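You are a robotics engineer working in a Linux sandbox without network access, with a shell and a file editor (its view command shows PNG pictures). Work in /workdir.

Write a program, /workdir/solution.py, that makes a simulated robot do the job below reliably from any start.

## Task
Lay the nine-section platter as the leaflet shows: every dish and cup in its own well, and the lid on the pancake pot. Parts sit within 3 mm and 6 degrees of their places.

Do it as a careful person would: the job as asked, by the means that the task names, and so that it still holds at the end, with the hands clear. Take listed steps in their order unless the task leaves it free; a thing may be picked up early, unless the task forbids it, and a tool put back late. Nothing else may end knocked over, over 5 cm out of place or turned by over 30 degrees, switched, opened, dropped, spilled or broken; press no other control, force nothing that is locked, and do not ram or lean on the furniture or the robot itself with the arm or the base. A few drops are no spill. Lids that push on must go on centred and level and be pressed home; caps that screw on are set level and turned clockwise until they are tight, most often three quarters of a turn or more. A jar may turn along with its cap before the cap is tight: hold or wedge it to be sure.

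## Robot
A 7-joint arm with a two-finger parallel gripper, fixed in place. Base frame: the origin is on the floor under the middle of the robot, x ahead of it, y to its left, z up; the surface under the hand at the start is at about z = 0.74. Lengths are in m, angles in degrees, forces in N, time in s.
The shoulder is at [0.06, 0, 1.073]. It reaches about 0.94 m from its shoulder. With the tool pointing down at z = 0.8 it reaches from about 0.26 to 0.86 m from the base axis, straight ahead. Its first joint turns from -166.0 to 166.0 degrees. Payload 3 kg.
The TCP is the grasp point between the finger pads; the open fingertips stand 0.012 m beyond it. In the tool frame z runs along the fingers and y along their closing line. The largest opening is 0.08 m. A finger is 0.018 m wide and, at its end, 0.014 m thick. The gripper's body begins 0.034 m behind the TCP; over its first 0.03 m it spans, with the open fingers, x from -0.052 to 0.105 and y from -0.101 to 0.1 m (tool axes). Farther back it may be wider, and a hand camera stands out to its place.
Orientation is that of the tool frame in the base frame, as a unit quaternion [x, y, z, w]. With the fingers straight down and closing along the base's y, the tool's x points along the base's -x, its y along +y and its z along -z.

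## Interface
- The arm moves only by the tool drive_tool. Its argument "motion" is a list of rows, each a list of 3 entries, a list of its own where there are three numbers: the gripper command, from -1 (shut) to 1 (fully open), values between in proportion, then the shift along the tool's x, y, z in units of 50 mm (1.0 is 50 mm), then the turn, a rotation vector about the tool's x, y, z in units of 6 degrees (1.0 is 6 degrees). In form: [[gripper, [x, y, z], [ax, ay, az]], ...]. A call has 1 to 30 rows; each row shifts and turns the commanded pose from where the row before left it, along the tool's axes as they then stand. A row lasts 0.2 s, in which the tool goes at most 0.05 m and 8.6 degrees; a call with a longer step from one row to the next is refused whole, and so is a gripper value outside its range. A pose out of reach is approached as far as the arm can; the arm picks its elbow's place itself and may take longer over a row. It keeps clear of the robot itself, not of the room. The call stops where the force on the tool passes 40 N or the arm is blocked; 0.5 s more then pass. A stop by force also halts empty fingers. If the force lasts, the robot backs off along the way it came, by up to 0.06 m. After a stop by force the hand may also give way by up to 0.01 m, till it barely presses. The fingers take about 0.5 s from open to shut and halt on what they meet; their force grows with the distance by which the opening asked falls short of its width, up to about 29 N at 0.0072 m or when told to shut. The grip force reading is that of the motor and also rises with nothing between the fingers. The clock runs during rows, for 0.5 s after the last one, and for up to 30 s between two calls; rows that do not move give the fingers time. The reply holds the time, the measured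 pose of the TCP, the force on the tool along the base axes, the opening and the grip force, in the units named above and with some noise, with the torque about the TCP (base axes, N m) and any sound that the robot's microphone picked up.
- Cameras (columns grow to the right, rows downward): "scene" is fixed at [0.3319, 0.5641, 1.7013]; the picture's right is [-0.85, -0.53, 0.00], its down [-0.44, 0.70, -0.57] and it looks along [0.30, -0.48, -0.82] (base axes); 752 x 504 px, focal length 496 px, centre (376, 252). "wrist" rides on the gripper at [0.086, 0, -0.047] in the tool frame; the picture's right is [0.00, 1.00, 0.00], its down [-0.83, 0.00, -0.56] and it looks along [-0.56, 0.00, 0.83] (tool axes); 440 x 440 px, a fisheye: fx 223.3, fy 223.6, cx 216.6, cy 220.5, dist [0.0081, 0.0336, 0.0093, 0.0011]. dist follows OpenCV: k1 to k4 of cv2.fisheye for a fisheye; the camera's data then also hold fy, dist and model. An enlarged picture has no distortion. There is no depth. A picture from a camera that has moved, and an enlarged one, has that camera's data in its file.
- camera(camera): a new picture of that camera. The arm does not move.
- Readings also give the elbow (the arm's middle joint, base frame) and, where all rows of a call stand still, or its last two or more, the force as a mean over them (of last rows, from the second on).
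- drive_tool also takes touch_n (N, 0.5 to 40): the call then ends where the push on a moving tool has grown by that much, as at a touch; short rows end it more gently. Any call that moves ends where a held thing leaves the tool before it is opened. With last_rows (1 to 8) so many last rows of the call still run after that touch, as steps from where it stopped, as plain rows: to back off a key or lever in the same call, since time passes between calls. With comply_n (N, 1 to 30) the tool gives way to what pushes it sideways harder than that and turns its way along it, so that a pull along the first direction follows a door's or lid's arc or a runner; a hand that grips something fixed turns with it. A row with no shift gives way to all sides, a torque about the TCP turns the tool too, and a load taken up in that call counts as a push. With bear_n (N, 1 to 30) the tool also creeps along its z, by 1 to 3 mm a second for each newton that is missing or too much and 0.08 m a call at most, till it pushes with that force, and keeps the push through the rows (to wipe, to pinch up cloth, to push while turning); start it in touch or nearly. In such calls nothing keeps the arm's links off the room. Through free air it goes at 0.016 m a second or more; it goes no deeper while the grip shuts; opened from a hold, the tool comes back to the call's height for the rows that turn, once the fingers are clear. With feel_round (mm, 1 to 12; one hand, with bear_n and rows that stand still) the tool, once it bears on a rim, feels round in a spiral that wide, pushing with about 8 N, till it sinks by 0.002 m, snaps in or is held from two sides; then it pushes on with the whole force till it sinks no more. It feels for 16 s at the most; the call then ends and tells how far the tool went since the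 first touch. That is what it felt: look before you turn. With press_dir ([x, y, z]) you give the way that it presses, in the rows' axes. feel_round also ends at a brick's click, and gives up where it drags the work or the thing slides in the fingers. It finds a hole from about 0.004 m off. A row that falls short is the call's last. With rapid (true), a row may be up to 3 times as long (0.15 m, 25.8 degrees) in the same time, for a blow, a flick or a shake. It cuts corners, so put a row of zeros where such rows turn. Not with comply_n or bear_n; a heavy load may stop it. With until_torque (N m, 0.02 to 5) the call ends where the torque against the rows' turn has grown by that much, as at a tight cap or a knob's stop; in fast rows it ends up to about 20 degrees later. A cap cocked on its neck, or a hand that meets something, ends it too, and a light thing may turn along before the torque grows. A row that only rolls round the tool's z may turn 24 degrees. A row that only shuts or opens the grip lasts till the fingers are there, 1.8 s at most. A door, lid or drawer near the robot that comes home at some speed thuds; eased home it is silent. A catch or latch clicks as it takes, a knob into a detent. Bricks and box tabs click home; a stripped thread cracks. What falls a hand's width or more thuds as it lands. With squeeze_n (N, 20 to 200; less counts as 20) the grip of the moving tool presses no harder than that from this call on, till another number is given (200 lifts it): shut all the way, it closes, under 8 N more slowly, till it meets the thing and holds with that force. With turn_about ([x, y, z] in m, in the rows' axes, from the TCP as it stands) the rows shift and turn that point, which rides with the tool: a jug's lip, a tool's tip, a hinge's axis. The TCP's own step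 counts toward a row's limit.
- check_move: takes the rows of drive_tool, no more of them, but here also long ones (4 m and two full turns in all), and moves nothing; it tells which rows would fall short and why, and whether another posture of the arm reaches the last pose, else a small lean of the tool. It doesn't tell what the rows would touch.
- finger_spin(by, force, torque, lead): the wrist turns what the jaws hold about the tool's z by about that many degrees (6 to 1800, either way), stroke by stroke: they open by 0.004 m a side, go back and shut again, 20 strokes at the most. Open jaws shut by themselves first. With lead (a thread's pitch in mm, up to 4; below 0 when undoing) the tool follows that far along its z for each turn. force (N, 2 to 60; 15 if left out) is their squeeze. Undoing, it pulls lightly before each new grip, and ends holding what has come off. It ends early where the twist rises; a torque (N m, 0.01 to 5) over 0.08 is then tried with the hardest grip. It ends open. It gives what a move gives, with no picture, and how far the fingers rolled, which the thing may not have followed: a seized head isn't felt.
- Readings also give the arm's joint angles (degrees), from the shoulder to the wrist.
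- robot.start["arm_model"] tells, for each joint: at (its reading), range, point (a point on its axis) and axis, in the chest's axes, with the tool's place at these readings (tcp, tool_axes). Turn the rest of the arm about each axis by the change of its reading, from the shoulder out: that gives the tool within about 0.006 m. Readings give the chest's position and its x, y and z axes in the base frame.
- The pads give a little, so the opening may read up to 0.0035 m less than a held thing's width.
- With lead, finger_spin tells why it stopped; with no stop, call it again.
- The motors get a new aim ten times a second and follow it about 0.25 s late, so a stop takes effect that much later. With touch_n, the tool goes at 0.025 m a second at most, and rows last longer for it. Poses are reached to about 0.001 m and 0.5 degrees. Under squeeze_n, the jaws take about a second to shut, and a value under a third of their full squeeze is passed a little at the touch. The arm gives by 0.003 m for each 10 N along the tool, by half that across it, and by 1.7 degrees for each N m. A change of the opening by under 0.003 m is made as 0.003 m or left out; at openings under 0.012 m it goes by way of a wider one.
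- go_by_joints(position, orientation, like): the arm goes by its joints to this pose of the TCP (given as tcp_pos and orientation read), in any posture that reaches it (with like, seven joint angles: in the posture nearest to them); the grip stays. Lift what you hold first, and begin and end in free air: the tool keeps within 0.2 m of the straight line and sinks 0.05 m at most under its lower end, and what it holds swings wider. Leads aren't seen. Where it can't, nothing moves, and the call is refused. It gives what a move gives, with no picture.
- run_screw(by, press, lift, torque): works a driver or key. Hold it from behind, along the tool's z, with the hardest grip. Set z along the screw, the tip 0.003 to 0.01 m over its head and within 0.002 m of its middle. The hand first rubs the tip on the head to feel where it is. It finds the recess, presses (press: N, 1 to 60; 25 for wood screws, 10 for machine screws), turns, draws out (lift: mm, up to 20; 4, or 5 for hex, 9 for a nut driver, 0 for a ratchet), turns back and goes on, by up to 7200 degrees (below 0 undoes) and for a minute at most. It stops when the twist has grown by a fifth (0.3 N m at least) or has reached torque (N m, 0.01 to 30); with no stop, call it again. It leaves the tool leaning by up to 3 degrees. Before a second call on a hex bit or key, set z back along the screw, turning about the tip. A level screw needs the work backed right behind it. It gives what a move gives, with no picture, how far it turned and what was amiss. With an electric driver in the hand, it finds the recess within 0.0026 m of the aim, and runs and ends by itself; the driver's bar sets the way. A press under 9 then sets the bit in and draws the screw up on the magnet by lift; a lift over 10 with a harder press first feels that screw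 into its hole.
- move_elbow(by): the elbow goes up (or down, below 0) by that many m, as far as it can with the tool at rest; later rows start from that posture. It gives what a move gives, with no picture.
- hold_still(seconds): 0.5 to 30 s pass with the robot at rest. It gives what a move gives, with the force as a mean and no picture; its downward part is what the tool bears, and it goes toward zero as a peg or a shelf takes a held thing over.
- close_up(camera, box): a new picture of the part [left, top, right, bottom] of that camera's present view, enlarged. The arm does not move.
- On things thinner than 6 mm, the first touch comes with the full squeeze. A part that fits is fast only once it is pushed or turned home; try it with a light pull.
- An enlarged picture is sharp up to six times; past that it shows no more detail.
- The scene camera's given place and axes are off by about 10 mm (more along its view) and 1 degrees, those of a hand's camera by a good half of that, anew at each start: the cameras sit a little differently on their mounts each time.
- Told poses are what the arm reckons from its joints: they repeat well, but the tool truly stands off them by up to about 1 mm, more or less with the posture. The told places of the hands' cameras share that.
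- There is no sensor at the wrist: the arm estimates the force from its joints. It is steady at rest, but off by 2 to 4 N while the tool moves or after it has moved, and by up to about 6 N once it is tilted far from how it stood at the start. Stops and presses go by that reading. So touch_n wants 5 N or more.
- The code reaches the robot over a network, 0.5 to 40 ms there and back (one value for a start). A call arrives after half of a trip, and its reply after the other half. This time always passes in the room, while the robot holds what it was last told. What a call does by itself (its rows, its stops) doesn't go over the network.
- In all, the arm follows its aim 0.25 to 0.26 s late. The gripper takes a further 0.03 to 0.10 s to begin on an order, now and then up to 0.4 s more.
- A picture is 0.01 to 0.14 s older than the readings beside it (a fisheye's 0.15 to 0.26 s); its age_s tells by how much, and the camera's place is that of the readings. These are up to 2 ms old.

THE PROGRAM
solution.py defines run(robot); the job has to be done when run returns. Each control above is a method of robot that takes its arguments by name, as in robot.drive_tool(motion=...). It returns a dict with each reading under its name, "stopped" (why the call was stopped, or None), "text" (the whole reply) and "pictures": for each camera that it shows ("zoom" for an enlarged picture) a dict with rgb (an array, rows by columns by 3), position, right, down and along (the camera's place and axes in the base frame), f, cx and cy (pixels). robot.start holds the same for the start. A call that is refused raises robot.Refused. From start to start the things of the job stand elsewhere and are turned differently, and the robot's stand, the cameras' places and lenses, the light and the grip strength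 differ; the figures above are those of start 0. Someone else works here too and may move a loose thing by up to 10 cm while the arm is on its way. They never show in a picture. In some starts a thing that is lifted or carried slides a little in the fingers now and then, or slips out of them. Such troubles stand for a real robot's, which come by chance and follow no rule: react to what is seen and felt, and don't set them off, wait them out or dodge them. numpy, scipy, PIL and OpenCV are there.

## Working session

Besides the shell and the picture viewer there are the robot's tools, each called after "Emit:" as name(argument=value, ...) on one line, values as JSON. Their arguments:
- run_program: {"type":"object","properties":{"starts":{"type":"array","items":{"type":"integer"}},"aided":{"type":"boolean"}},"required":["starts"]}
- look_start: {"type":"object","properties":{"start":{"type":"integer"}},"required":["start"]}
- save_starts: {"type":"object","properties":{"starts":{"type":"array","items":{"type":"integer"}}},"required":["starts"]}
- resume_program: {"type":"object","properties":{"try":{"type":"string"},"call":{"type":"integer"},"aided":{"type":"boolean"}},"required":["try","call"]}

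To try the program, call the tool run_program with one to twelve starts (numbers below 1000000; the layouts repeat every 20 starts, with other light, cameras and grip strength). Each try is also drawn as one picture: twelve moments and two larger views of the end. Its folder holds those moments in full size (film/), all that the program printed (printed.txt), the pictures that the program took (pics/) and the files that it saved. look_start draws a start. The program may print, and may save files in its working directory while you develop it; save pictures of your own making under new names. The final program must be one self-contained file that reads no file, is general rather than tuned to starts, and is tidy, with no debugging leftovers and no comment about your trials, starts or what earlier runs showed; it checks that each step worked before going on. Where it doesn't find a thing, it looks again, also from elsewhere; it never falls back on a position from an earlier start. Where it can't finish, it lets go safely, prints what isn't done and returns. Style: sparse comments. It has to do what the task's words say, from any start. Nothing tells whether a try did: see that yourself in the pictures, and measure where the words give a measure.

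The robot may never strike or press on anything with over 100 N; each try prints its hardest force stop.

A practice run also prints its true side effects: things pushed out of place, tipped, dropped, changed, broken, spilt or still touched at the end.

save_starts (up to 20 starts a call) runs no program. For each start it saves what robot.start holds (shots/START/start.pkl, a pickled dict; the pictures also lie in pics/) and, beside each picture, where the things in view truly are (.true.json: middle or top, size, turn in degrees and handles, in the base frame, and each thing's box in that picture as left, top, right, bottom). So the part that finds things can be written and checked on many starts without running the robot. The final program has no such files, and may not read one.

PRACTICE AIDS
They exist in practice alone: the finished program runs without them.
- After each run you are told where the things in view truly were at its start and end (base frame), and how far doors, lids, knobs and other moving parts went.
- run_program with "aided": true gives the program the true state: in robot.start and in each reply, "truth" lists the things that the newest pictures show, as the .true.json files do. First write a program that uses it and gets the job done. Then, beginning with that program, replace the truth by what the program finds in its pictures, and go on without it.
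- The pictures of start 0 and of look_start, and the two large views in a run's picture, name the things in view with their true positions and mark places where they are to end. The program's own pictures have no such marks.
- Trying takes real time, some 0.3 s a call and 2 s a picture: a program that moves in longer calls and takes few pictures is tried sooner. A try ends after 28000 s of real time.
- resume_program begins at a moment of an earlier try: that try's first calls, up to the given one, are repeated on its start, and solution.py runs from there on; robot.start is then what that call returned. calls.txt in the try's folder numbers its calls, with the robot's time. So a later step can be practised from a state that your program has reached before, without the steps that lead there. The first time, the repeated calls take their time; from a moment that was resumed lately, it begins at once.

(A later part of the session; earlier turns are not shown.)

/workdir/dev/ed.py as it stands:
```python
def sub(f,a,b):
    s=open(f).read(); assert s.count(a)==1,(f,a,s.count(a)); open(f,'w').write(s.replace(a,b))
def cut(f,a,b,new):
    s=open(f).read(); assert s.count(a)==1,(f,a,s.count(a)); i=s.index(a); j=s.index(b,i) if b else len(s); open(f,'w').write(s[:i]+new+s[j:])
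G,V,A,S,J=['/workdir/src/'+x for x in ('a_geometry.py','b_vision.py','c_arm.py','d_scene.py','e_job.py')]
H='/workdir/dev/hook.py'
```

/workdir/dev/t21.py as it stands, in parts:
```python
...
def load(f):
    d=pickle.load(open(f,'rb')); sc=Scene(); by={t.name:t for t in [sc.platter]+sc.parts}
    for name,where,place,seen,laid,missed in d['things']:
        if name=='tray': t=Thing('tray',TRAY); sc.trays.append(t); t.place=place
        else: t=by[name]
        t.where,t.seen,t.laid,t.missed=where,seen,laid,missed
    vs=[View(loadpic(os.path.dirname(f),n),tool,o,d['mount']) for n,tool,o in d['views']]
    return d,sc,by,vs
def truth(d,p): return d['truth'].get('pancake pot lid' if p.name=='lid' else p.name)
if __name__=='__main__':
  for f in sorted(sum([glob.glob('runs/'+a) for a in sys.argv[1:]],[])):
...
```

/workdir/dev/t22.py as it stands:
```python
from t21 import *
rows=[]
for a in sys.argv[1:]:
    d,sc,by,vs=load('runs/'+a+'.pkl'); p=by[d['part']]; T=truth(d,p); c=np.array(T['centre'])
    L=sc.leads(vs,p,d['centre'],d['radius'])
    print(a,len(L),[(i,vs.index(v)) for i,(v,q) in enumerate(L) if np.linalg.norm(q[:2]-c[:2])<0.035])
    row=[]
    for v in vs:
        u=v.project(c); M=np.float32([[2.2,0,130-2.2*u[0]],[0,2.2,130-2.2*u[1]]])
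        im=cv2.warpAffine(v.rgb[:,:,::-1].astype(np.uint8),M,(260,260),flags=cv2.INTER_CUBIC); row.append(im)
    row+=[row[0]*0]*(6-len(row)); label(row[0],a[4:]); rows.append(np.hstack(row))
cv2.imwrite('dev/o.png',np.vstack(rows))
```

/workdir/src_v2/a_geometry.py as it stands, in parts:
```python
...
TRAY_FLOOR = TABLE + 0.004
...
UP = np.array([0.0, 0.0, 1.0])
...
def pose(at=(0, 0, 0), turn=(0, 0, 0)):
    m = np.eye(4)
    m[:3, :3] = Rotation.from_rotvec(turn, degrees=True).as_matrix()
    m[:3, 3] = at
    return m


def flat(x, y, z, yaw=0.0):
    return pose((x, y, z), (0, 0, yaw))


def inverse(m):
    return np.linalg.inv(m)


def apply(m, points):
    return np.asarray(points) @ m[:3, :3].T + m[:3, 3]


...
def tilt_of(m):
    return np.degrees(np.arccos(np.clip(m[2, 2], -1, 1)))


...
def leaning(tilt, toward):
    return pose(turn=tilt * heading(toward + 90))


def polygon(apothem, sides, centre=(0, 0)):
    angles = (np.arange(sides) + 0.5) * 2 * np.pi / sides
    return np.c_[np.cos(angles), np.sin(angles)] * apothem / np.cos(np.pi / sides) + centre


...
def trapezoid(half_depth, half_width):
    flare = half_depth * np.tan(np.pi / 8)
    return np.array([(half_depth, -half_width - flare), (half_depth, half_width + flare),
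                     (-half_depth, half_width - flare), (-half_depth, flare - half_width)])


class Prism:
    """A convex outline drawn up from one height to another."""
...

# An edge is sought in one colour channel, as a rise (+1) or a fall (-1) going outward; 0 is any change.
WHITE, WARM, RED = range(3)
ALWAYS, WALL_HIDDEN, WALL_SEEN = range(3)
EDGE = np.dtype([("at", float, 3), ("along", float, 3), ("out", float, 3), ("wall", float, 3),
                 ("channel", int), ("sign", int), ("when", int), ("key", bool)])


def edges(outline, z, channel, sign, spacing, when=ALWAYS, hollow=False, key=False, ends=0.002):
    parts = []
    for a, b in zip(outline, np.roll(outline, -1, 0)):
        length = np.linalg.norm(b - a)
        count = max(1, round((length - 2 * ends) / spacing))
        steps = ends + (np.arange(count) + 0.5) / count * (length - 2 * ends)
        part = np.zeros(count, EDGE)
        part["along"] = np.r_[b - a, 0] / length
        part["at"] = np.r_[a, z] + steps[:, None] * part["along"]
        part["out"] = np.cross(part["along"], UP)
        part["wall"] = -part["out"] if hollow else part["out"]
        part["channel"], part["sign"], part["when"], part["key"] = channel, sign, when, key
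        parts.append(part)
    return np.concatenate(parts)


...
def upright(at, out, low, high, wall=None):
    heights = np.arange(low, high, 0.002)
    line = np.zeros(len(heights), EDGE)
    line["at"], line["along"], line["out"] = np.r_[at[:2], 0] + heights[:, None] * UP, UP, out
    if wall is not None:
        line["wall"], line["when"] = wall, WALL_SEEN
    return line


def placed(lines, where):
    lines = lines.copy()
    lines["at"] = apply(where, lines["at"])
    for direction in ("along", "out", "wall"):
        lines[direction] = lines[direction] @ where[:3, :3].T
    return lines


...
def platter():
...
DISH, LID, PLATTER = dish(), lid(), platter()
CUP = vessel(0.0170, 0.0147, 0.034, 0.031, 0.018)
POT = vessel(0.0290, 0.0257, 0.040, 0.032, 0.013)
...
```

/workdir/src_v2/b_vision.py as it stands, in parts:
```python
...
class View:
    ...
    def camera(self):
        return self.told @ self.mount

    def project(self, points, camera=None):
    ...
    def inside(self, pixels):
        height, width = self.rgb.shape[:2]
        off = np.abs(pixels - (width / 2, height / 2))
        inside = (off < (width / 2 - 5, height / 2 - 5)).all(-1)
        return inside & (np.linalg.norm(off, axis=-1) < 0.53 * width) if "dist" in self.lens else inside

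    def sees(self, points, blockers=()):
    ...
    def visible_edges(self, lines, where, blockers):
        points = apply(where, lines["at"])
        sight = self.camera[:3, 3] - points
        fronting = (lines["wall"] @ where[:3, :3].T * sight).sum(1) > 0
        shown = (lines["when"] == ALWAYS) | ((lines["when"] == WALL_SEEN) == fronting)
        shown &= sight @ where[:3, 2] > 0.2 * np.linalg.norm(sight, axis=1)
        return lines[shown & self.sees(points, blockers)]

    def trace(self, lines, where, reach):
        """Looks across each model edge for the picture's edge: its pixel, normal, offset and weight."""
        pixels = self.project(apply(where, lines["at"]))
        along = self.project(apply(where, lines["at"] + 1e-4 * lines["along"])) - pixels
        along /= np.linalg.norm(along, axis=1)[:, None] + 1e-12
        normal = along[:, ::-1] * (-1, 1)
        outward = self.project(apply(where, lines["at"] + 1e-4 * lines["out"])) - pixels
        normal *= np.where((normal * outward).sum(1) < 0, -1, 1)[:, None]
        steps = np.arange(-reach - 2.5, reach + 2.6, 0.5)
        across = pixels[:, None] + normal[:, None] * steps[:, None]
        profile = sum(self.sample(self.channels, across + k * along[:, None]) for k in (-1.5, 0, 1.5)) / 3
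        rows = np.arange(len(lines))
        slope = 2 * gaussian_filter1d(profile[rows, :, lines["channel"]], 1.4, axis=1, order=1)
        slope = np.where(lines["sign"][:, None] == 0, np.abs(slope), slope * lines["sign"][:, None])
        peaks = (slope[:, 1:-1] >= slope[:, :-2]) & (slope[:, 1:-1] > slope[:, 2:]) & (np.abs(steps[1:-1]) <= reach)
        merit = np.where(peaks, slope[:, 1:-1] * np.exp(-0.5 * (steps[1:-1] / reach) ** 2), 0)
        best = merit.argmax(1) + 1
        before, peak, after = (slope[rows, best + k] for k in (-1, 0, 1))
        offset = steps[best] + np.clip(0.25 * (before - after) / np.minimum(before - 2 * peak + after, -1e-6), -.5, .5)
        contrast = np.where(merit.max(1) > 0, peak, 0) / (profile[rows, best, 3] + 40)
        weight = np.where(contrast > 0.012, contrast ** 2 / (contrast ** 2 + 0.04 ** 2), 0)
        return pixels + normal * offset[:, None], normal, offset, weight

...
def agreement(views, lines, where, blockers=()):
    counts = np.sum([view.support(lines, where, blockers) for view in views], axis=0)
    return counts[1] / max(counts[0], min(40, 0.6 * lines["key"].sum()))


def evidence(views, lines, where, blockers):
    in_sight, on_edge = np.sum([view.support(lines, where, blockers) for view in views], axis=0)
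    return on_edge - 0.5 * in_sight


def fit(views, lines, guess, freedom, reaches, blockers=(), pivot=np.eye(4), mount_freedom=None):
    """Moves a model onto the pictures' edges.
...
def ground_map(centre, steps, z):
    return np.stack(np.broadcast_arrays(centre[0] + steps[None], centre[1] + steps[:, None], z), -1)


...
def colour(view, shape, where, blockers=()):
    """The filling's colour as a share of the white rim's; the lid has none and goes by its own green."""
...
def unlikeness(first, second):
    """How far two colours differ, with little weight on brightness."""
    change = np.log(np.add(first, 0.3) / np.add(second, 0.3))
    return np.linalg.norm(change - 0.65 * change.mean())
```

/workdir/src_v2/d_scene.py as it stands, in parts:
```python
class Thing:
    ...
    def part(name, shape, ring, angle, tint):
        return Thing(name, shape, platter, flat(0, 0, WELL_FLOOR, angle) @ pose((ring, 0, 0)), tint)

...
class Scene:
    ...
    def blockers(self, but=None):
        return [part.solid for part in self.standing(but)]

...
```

```bash
cd /workdir; cat > dev/e2.py <<'EOF'
from ed import *
sub(G,'''# An edge is sought in one colour channel, as a rise (+1) or a fall (-1) going outward; 0 is any change.
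WHITE, WARM, RED = range(3)
ALWAYS, WALL_HIDDEN, WALL_SEEN = range(3)
EDGE = np.dtype([("at", float, 3), ("along", float, 3), ("out", float, 3), ("wall", float, 3),
                 ("channel", int), ("sign", int), ("when", int), ("key", bool)])
''','''# An edge is sought in one colour channel, as a rise (+1) or a fall (-1) going outward; 0 is any change.
# It lies between two faces, cap and wall. CONTOUR edges show where just one of them fronts the camera.
WHITE, WARM, RED, ANY = range(4)
ALWAYS, WALL_HIDDEN, WALL_SEEN, CONTOUR = range(4)
DIRECTIONS = ("along", "out", "wall", "cap")
EDGE = np.dtype([*[(name, float, 3) for name in ("at", *DIRECTIONS)],
                 ("channel", int), ("sign", int), ("when", int), ("key", bool)])
''')
sub(G,'''        part["wall"] = -part["out"] if hollow else part["out"]
''','''        part["wall"], part["cap"] = -part["out"] if hollow else part["out"], UP
''')
sub(G,'''    line["at"], line["along"], line["out"] = np.r_[at[:2], 0] + heights[:, None] * UP, UP, out
''','''    line["at"], line["along"], line["out"], line["cap"] = np.r_[at[:2], 0] + heights[:, None] * UP, UP, out, UP
''')
sub(G,'''def placed(lines, where):
    lines = lines.copy()
    lines["at"] = apply(where, lines["at"])
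    for direction in ("along", "out", "wall"):
''','''def contour(outline, low, high, channel, sign):
    """The edges by which a prism stands out against its background, whichever way it lies."""
    walls = Prism(outline, low, high).normals[:-2]
    lines = [edges(outline, z, channel, sign, 0.0025, ends=0.0) for z in (low, high)]
    lines[0]["cap"] = -UP
    for corner, wall, other in zip(outline, walls, np.roll(walls, 1, 0)):
        lines.append(upright(corner, wall + other, low + 0.002, high - 0.001, wall))
        lines[-1]["cap"] = other
    lines = np.concatenate(lines)
    lines["channel"], lines["sign"], lines["when"], lines["key"] = channel, sign, CONTOUR, True
    return lines


def placed(lines, where):
    lines = lines.copy()
    lines["at"] = apply(where, lines["at"])
    for direction in DIRECTIONS:
''')
sub(V,'''        points = apply(where, lines["at"])
        sight = self.camera[:3, 3] - points
        fronting = (lines["wall"] @ where[:3, :3].T * sight).sum(1) > 0
        shown = (lines["when"] == ALWAYS) | ((lines["when"] == WALL_SEEN) == fronting)
        shown &= sight @ where[:3, 2] > 0.2 * np.linalg.norm(sight, axis=1)
        return lines[shown & self.sees(points, blockers)]
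''','''        sight = apply(inverse(where), self.camera[:3, 3]) - lines["at"]
        wall, cap = ((lines[face] * sight).sum(1) / np.linalg.norm(sight, axis=1) for face in ("wall", "cap"))
        shown = (cap > 0.2) & ((lines["when"] == ALWAYS) | ((lines["when"] == WALL_SEEN) == (wall > 0)))
        lines = lines[np.where(lines["when"] == CONTOUR, wall * cap < 0, shown)]
        return lines[self.sees(apply(where, lines["at"]), blockers)]
''')
sub(V,'''        slope = 2 * gaussian_filter1d(profile[rows, :, lines["channel"]], 1.4, axis=1, order=1)
''','''        slope = 2 * gaussian_filter1d(profile, 1.4, axis=1, order=1)
        slope[..., ANY] = np.hypot(slope[..., WHITE], slope[..., WARM])
        slope = slope[rows, :, lines["channel"]]
''')
EOF
cd dev; python3 e2.py; cd ..; cat > dev/t24.py <<'EOF'
from t21 import *
def edge_maps(view, channel):
    gx, gy = (cv2.Sobel(cv2.GaussianBlur(view.channels, (0, 0), 0.8), cv2.CV_32F, *d, scale=1 / 8) for d in ((1, 0), (0, 1)))
    use = [WHITE, WARM] if channel == ANY else [channel]
    tensor = ((gx + 1j * gy)[..., use] ** 2).sum(-1) / (view.channels[..., 3] + 40) ** 2
    strength = np.abs(tensor) / (np.abs(tensor) + 0.02 ** 2)
    maps = []
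    for k in range(12):
        m = np.float32(strength * np.exp(6 * (np.cos(np.angle(tensor) - k * np.pi / 6) - 1)))
        m = cv2.GaussianBlur(cv2.dilate(cv2.GaussianBlur(m, (0, 0), 1.0), np.ones((5, 5), np.uint8)), (0, 0), 1.5)
        maps.append(m - cv2.GaussianBlur(m, (0, 0), 15))
    return np.stack(maps)

def sweep(views, lines, attitudes, spots):
    scores = np.zeros((len(attitudes), len(spots)))
    for view in views:
        maps = edge_maps(view, lines["channel"][0])
        pixels = view.project(spots)
        seen = np.flatnonzero(view.sees(spots) & view.inside(pixels))
        slopes = np.float32(np.stack([view.project(spots[seen] + 1e-3 * e) - pixels[seen] for e in np.eye(3)], 1) / 1e-3)
        slopes = slopes[..., 0] + 1j * slopes[..., 1]
        middle = np.complex64(pixels[seen, 0] + 1j * pixels[seen, 1])
        sight = np.float32(view.camera[:3, 3] - spots[seen])
        for score, attitude in zip(scores, attitudes):
            l = placed(lines, attitude)
            spot, line = np.nonzero((sight @ np.float32(l["wall"].T)) * (sight @ np.float32(l["cap"].T)) < 0)
            at = middle[spot] + (slopes[spot] * np.float32(l["at"])[line]).sum(1)
            along = (slopes[spot] * np.float32(l["along"])[line]).sum(1)
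            k = np.round(np.angle(along) * 12 / np.pi + 6).astype(int) % 12
            value = maps[k, np.clip(at.imag + 0.5, 0, 439).astype(int), np.clip(at.real + 0.5, 0, 439).astype(int)]
            weight = np.abs(along)
            score[seen] += np.bincount(spot, value * weight, len(seen)) / (np.bincount(spot, weight, len(seen)) + 1e-9)
    return scores / len(views)

CON = {CUP: contour(polygon(0.0168, 40), 0.001, 0.0335, ANY, 0), POT: contour(polygon(0.0288, 64), 0.001, 0.0395, ANY, 0),
       DISH: contour(trapezoid(0.02755, 0.0281), 0.001, 0.030, ANY, 0), LID: contour(polygon(0.029, 64), 0.0071, 0.0105, RED, 0)}
def search(sc, vs, p, centre, radius, count=12):
    sh = p.shape; lines = CON[sh]
    mid = pose(lines["at"].mean(0) * (0, 0, 1))
    if sh.period:
        att = [flat(0, 0, 0, yaw) @ a for yaw in range(0, 360, 15) for a in [np.eye(4)] + [leaning(90, t) for t in (0, 112.5, 180, -112.5)]]
    else:
        att = [leaning(t, w) for t, step in ((0, 360), (22, 60), (45, 30), (68, 24), (90, 20)) for w in range(0, 180 if t == 90 else 360, step)]
    steps = np.arange(-radius, radius, 0.006)
    spots = np.vstack([ground_map(centre, steps, z).reshape(-1, 3) for z in np.arange(0.756, 0.803, 0.008)])
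    spots = spots[(np.linalg.norm(spots[:, :2] - centre, axis=1) < radius)]
    room = sc.room(spots, p)
    spots = spots[(room > 0.002) & (np.minimum(room, spots[:, 2] - TRAY_FLOOR) < sh.radius + 0.008)]
    S = sweep(vs, lines[::4 if sh is CUP else 5], [a @ inverse(mid) for a in att], spots)
    best, which = S.max(0), S.argmax(0); out = []
    for _ in range(count):
        i = best.argmax(); out.append((best[i], pose(spots[i]) @ att[which[i]] @ inverse(mid)))
        best[np.linalg.norm(spots - spots[i], axis=1) < 0.012] = -1
    return out, len(spots), mid
if __name__ == '__main__':
  for f in sorted(sum([glob.glob('runs/'+a) for a in sys.argv[1:]],[])):
    d,sc,by,vs=load(f); p=by[d['part']]; p.seen=False; t=time.time(); T=truth(d,p)
    out, n, mid = search(sc, vs, p, d['centre'], d['radius']); t1=time.time()-t
    bl = sc.blockers(p) + [sc.platter.solid]; res=[]
    for s, g in out:
        w = fit(vs, CON[p.shape], g, [0.008] * 3 + [15] * 3, (8, 6, 5, 4, 3, 2, 2), bl, mid)
        res.append((agreement(vs, CON[p.shape], w, bl), s, tilt_of(w), 1000 * np.linalg.norm(apply(w, p.shape.height / 2 * UP) - T['centre'])))
    print('%s %-15s t%-3d off %3.0f n%d %.0f+%.0fs |' % (f[9:-4], p.name, T['tilt'], 1000*np.linalg.norm(np.array(T['centre'][:2])-d['centre']), n, t1, time.time()-t-t1),
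          ' '.join('#%d a%.2f s%.2f t%.0f e%.0f;' % (res.index(r), *r) for r in sorted(res)[::-1][:4]), flush=True)
EOF
python3 dev/t24.py 012_start0/askew_{350,392,432,533,590,621,674}* 012_start3/askew_{337,408,507,525,575}*
```

```text
start0/askew_350 bean paste cup  t77  off  26 n6709 6+1s | #0 a0.95 s0.32 t78 e1; #8 a0.65 s0.14 t90 e125; #2 a0.59 s0.17 t55 e109; #11 a0.54 s0.13 t96 e152;
start0/askew_392 bean paste cup  t90  off  20 n6768 6+1s | #0 a0.86 s0.31 t90 e2; #10 a0.56 s0.13 t92 e136; #1 a0.41 s0.19 t48 e106; #9 a0.41 s0.13 t55 e108;
start0/askew_432 pesto cup       t0   off  22 n6146 6+1s | #0 a0.56 s0.40 t5 e3; #2 a0.56 s0.18 t3 e4; #4 a0.56 s0.14 t91 e141; #7 a0.55 s0.13 t85 e156;
start0/askew_533 pancake pot     t90  off  55 n9966 11+1s | #1 a0.88 s0.18 t90 e1; #0 a0.88 s0.40 t90 e1; #6 a0.71 s0.12 t87 e1; #11 a0.49 s0.12 t44 e107;
start0/askew_590 lid             t41  off  22 n9484 6+1s | #0 a0.83 s0.40 t42 e2; #6 a0.81 s0.14 t2 e188; #5 a0.50 s0.14 t19 e134; #9 a0.46 s0.14 t74 e133;
start0/askew_621 bean paste cup  t90  off  37 n5732 5+1s | #0 a0.72 s0.25 t92 e2; #5 a0.54 s0.13 t97 e163; #9 a0.50 s0.12 t91 e153; #7 a0.44 s0.12 t83 e154;
start0/askew_674 bean paste cup  t90  off 121 n12723 6+1s | #0 a0.89 s0.40 t93 e3; #6 a0.70 s0.22 t82 e160; #1 a0.68 s0.28 t85 e7; #10 a0.58 s0.21 t62 e323;
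start3/askew_337 bean paste cup  t90  off  50 n6805 6+1s | #6 a0.88 s0.16 t89 e1; #0 a0.88 s0.39 t89 e1; #9 a0.53 s0.14 t88 e106; #1 a0.47 s0.23 t93 e9;
start3/askew_408 pesto cup       t180 off  63 n5762 5+1s | #0 a0.65 s0.26 t1 e2; #7 a0.37 s0.11 t64 e49; #1 a0.31 s0.16 t10 e32; #3 a0.30 s0.12 t88 e71;
start3/askew_507 mustard cup     t90  off  46 n6375 6+1s | #0 a0.85 s0.34 t89 e1; #11 a0.59 s0.12 t94 e178; #4 a0.58 s0.15 t89 e175; #2 a0.56 s0.19 t52 e93;
start3/askew_525 mustard cup     t90  off  77 n13281 6+1s | #0 a0.86 s0.40 t88 e1; #8 a0.71 s0.20 t30 e196; #6 a0.66 s0.21 t59 e177; #4 a0.64 s0.22 t55 e269;
start3/askew_575 pancake pot     t0   off  33 n7999 8+1s | #0 a0.80 s0.33 t0 e1; #8 a0.53 s0.13 t45 e81; #4 a0.51 s0.15 t81 e13; #2 a0.50 s0.17 t21 e6;
```

```bash
cd /workdir; cat > dev/t25.py <<'EOF'
from t24 import *
def attitudes(sh):
    return [flat(0, 0, 0, yaw) @ leaning(t, w) for yaw in range(0, 360, 15) for t, step in ((0, 360), (22, 60), (45, 45), (68, 45), (90, 45)) for w in range(0, 360, step)]
def search2(sc, vs, p, centre, radius, count=5):
    sh = p.shape; lines = CON[sh]
    mid = pose(lines["at"].mean(0) * (0, 0, 1))
    att = attitudes(sh)
    steps = np.arange(-radius, radius, 0.006)
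    spots = np.vstack([ground_map(centre, steps, z).reshape(-1, 3) for z in np.arange(0.756, 0.803, 0.008)])
    spots = spots[(np.linalg.norm(spots[:, :2] - centre, axis=1) < radius)]
    room = sc.room(spots, p)
    spots = spots[(room > 0.002) & (np.minimum(room, spots[:, 2] - TRAY_FLOOR) < sh.radius + 0.008)]
    rng=np.random.default_rng(0)
    S = sweep(vs, lines[::5], [att[i] @ inverse(mid) for i in rng.choice(len(att),40,replace=False)], spots)
    spots = spots[np.argsort(-S.max(0))[:600]]
    S = sweep(vs, lines[::3], [a @ inverse(mid) for a in att], spots)
    best, which = S.max(0), S.argmax(0); out = []
    for _ in range(count):
        i = best.argmax(); out.append((best[i], pose(spots[i]) @ att[which[i]] @ inverse(mid)))
        best[np.linalg.norm(spots - spots[i], axis=1) < 0.008] = -1
    return out, len(att), mid
if __name__ == '__main__':
  for f in sorted(sum([glob.glob('runs/'+a) for a in sys.argv[1:]],[])):
    d,sc,by,vs=load(f); p=by[d['part']]; p.seen=False; t=time.time(); T=truth(d,p)
    out, n, mid = search2(sc, vs, p, d['centre'], d['radius']); t1=time.time()-t
    bl = sc.blockers(p) + [sc.platter.solid]; res=[]
    for s, g in out:
        w = fit(vs, CON[p.shape], g, [0.008] * 3 + [15] * 3, (8, 6, 5, 4, 3, 2, 2), bl, mid)
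        res.append((agreement(vs, CON[p.shape], w, bl), s, tilt_of(w), 1000 * np.linalg.norm(apply(w, p.shape.height / 2 * UP) - T['centre']), agreement(vs, p.shape.edges, w, bl)))
    print('%s %-15s t%-3d off %3.0f n%d %.0f+%.0fs |' % (f[9:-4], p.name, T['tilt'], 1000*np.linalg.norm(np.array(T['centre'][:2])-d['centre']), n, t1, time.time()-t-t1),
          ' '.join('#%d a%.2f s%.2f t%.0f e%.0f m%.2f;' % (res.index(r), *r) for r in sorted(res)[::-1][:4]), flush=True)
EOF
python3 dev/t25.py 012_start0/askew_{110,148,225,263,311}* 012_start3/askew_{157,223,289}*
```

```text
start0/askew_110 egg yolk dish   t20  off  15 n744 25+1s | #0 a0.62 s0.25 t23 e3 m0.24; #1 a0.62 s0.25 t23 e3 m0.25; #2 a0.56 s0.21 t20 e4 m0.22; #3 a0.43 s0.20 t48 e13 m0.16;
start0/askew_148 beef dish       t30  off  17 n744 23+0s | #1 a0.80 s0.22 t29 e1 m0.80; #0 a0.80 s0.24 t29 e1 m0.80; #2 a0.52 s0.18 t43 e59 m0.36; #3 a0.50 s0.17 t34 e6 m0.21;
start0/askew_225 cabbage dish    t32  off  11 n744 21+0s | #0 a0.88 s0.25 t31 e1 m0.72; #4 a0.88 s0.17 t31 e1 m0.72; #1 a0.88 s0.23 t31 e1 m0.72; #3 a0.74 s0.18 t34 e2 m0.71;
start0/askew_263 pepper dish     t34  off  34 n744 20+0s | #2 a0.92 s0.20 t33 e1 m0.74; #1 a0.92 s0.22 t33 e1 m0.74; #4 a0.92 s0.20 t33 e1 m0.74; #0 a0.92 s0.23 t33 e1 m0.74;
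start0/askew_311 mushroom dish   t13  off   6 n744 20+0s | #2 a0.74 s0.19 t19 e3 m0.24; #1 a0.74 s0.22 t19 e3 m0.24; #0 a0.73 s0.26 t19 e3 m0.24; #3 a0.73 s0.18 t19 e3 m0.24;
start3/askew_157 beef dish       t0   off  20 n744 23+0s | #1 a0.69 s0.24 t1 e3 m0.43; #2 a0.68 s0.19 t1 e3 m0.42; #0 a0.66 s0.32 t3 e3 m0.32; #4 a0.42 s0.17 t19 e163 m0.05;
start3/askew_223 cabbage dish    t13  off  27 n744 23+0s | #1 a0.68 s0.24 t17 e2 m0.64; #4 a0.68 s0.20 t17 e2 m0.68; #2 a0.68 s0.24 t17 e2 m0.61; #0 a0.67 s0.31 t17 e2 m0.71;
start3/askew_289 mushroom dish   t30  off  24 n744 23+0s | #0 a0.85 s0.32 t30 e1 m0.83; #4 a0.85 s0.21 t30 e1 m0.83; #2 a0.85 s0.23 t30 e1 m0.83; #3 a0.85 s0.22 t30 e1 m0.83;
```

```bash
cd /workdir; cat > dev/t26.py <<'EOF'
from t24 import *
if __name__ == '__main__':
  for f in sorted(sum([glob.glob('runs/'+a) for a in sys.argv[1:]],[])):
    d,sc,by,vs=load(f); p=by[d['part']]; p.seen=False; t=time.time(); T=truth(d,p)
    out, n, mid = search(sc, vs, p, np.array(T['centre'][:2]), 0.02,1)
    bl = sc.blockers(p) + [sc.platter.solid]; sh=p.shape
    w = fit(vs, CON[p.shape], out[0][1], [0.008] * 3 + [15] * 3, (8, 6, 5, 4, 3, 2, 2), bl, mid)
    print(f[9:-4],p.name,T['tilt'])
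    for fl in (0,180):
        al=np.concatenate([CON[sh],sh.rim])
        u=fit(vs,al,w@mid@pose(turn=(fl,0,0))@inverse(mid),[0.003] * 3 + [5] * 3,(3,2,2),bl,mid)
        s='   t%3.0f ev %5.1f mouth ev %5.1f a%.2f |'%(tilt_of(u),evidence(vs,al,u,bl),evidence(vs,sh.rim,u,bl),agreement(vs,sh.rim,u,bl))
        for v in vs:
            sight=(v.camera-u@sh.top)[:3,3]; c=sight@u[:3,2]/np.linalg.norm(sight)
            if c>0.2:
                col=colour(v,sh,u,bl); s+=' c%.2f a%.2f %s u%.2f;'%(c,agreement([v],sh.rim,u,bl),col,-1 if col is None else unlikeness(col,p.tint))
        print(s[:230])
EOF
python3 dev/t26.py 012_start0/askew_{350,392,533,621,674}* 012_start3/askew_{337,408,507,525,575}*
```

```text
start0/askew_350 bean paste cup 77
   t 77 ev 165.5 mouth ev  21.1 a0.74 | c0.51 a0.59 [0.43 0.25 0.17] u0.02; c0.47 a0.89 [0.41 0.26 0.19] u0.03;
   t101 ev 125.1 mouth ev -19.9 a0.29 | c0.40 a0.29 [0.81 0.79 0.76] u0.47; c0.40 a0.29 [0.8  0.81 0.83] u0.51;
start0/askew_392 bean paste cup 90
   t 90 ev 141.1 mouth ev  18.0 a0.69 | c0.38 a0.65 [0.43 0.3  0.26] u0.12; c0.24 a0.72 [0.63 0.56 0.55] u0.35;
   t 92 ev 119.9 mouth ev  -0.8 a0.49 | c0.47 a0.54 [1.06 1.06 1.04] u0.60; c0.55 a0.44 [1.04 1.04 1.02] u0.59;
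start0/askew_533 pancake pot 90
   t 90 ev 217.6 mouth ev  -2.3 a0.45 | c0.30 a0.45 [0.71 0.66 0.61] u0.14;
   t 90 ev 207.8 mouth ev -16.1 a0.39 | c0.42 a0.33 [1.08 1.1  1.12] u0.19; c0.71 a0.46 [1.   1.02 1.01] u0.16; c0.53 a0.38 [0.95 0.96 0.94] u0.14;
start0/askew_621 bean paste cup 90
   t 92 ev  93.4 mouth ev   0.0 a0.00 |
   t 90 ev  67.1 mouth ev -12.6 a0.43 | c0.34 a0.56 [0.91 0.92 0.94] u0.56; c0.61 a0.54 [0.81 0.82 0.79] u0.49; c0.34 a0.46 [0.91 0.91 0.92] u0.55; c0.27 a0.17 [0.98 0.96 0.94] u0.55;
start0/askew_674 bean paste cup 90
   t 93 ev  89.2 mouth ev   9.6 a0.70 | c0.45 a0.70 [0.42 0.3  0.26] u0.12;
   t 86 ev  81.3 mouth ev   0.0 a0.00 |
start3/askew_337 bean paste cup 90
   t 91 ev 162.4 mouth ev  29.5 a0.84 | c0.31 a0.82 [0.56 0.54 0.5 ] u0.33; c0.67 a0.89 [0.37 0.35 0.33] u0.26; c0.54 a0.70 [0.43 0.41 0.38] u0.28;
   t 92 ev 183.1 mouth ev  45.4 a0.97 | c0.25 a0.99 [0.5  0.4  0.36] u0.21; c0.22 a0.96 [0.55 0.48 0.47] u0.30;
start3/askew_408 pesto cup 180
   t  1 ev -79.0 mouth ev -141.8 a0.01 | c0.86 a0.00 [1.16 1.15 1.17] u0.58; c0.72 a0.00 [1.05 1.06 1.08] u0.55; c0.64 a0.00 [1.01 1.03 1.05] u0.54; c0.63 a0.00 [1.08 1.13 1.15] u0.57; c0.70 a0.02 [1.11 1.14 1.17] u0.58; c0.85 a0.
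   t179 ev  64.3 mouth ev   0.0 a0.00 |
start3/askew_507 mustard cup 90
   t 90 ev 145.0 mouth ev   1.8 a0.52 | c0.68 a0.52 [0.92 0.91 0.88] u0.76; c0.55 a0.52 [0.96 0.96 0.94] u0.78;
   t 91 ev 180.4 mouth ev  32.9 a0.94 | c0.31 a0.92 [0.84 0.64 0.34] u0.36; c0.20 a0.91 [1.33 1.21 1.03] u0.69;
start3/askew_525 mustard cup 90
   t 88 ev  76.2 mouth ev   0.0 a0.00 |
   t 88 ev 124.3 mouth ev  47.1 a0.99 | c0.27 a0.98 [1.03 0.95 0.8 ] u0.65; c0.53 a1.00 [0.73 0.57 0.22] u0.28;
start3/askew_575 pancake pot 0
   t  0 ev 254.5 mouth ev 108.3 a0.88 | c0.54 a0.85 [1.02 0.97 0.82] u0.04; c0.58 a0.82 [0.98 0.93 0.8 ] u0.03; c0.67 a0.95 [0.96 0.92 0.79] u0.03; c0.74 a0.97 [1.02 0.94 0.77] u0.02; c0.67 a0.87 [0.92 0.85 0.67] u0.05; c0.58 a0.8
   t180 ev 175.8 mouth ev   0.0 a0.00 |
```

```bash
cd /workdir; python3 dev/t22.py 012_start0/askew_590 012_start0/askew_432 012_start3/askew_408; grep -i '"pancake pot lid"' -A12 shots/0/pics/*wrist*.true.json | tr -d '\n ' | cut -c1-400
```

```text
012_start0/askew_590 0 []
012_start0/askew_432 74 [(0, 5), (1, 3), (2, 4), (4, 0), (5, 1), (6, 2), (44, 3), (52, 1), (60, 0), (62, 2)]
012_start3/askew_408 26 [(1, 2)]
{"time_s":0.0,"things":[{"name":"lacquerplatter","centre":[0.587,0.015,0.751],"size":[0.256,0.256,0.023],"yaw":-22.0,"tilt":0,"foot_top_z":[0.74,0.763],"box":[142,156,305,291]},{"name":"carrotdish","centre":[0.633,-0.379,0.759],"size":[0.079,0.055,0.03],"yaw":-92.0,"tilt":0,"foot_top_z":[0.744,0.774],"box":[43,240,74,267]},{"name":"cucumberdish","centre":[0.733,0.447,0.759],"size":[0.079,0.055,0.0
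```

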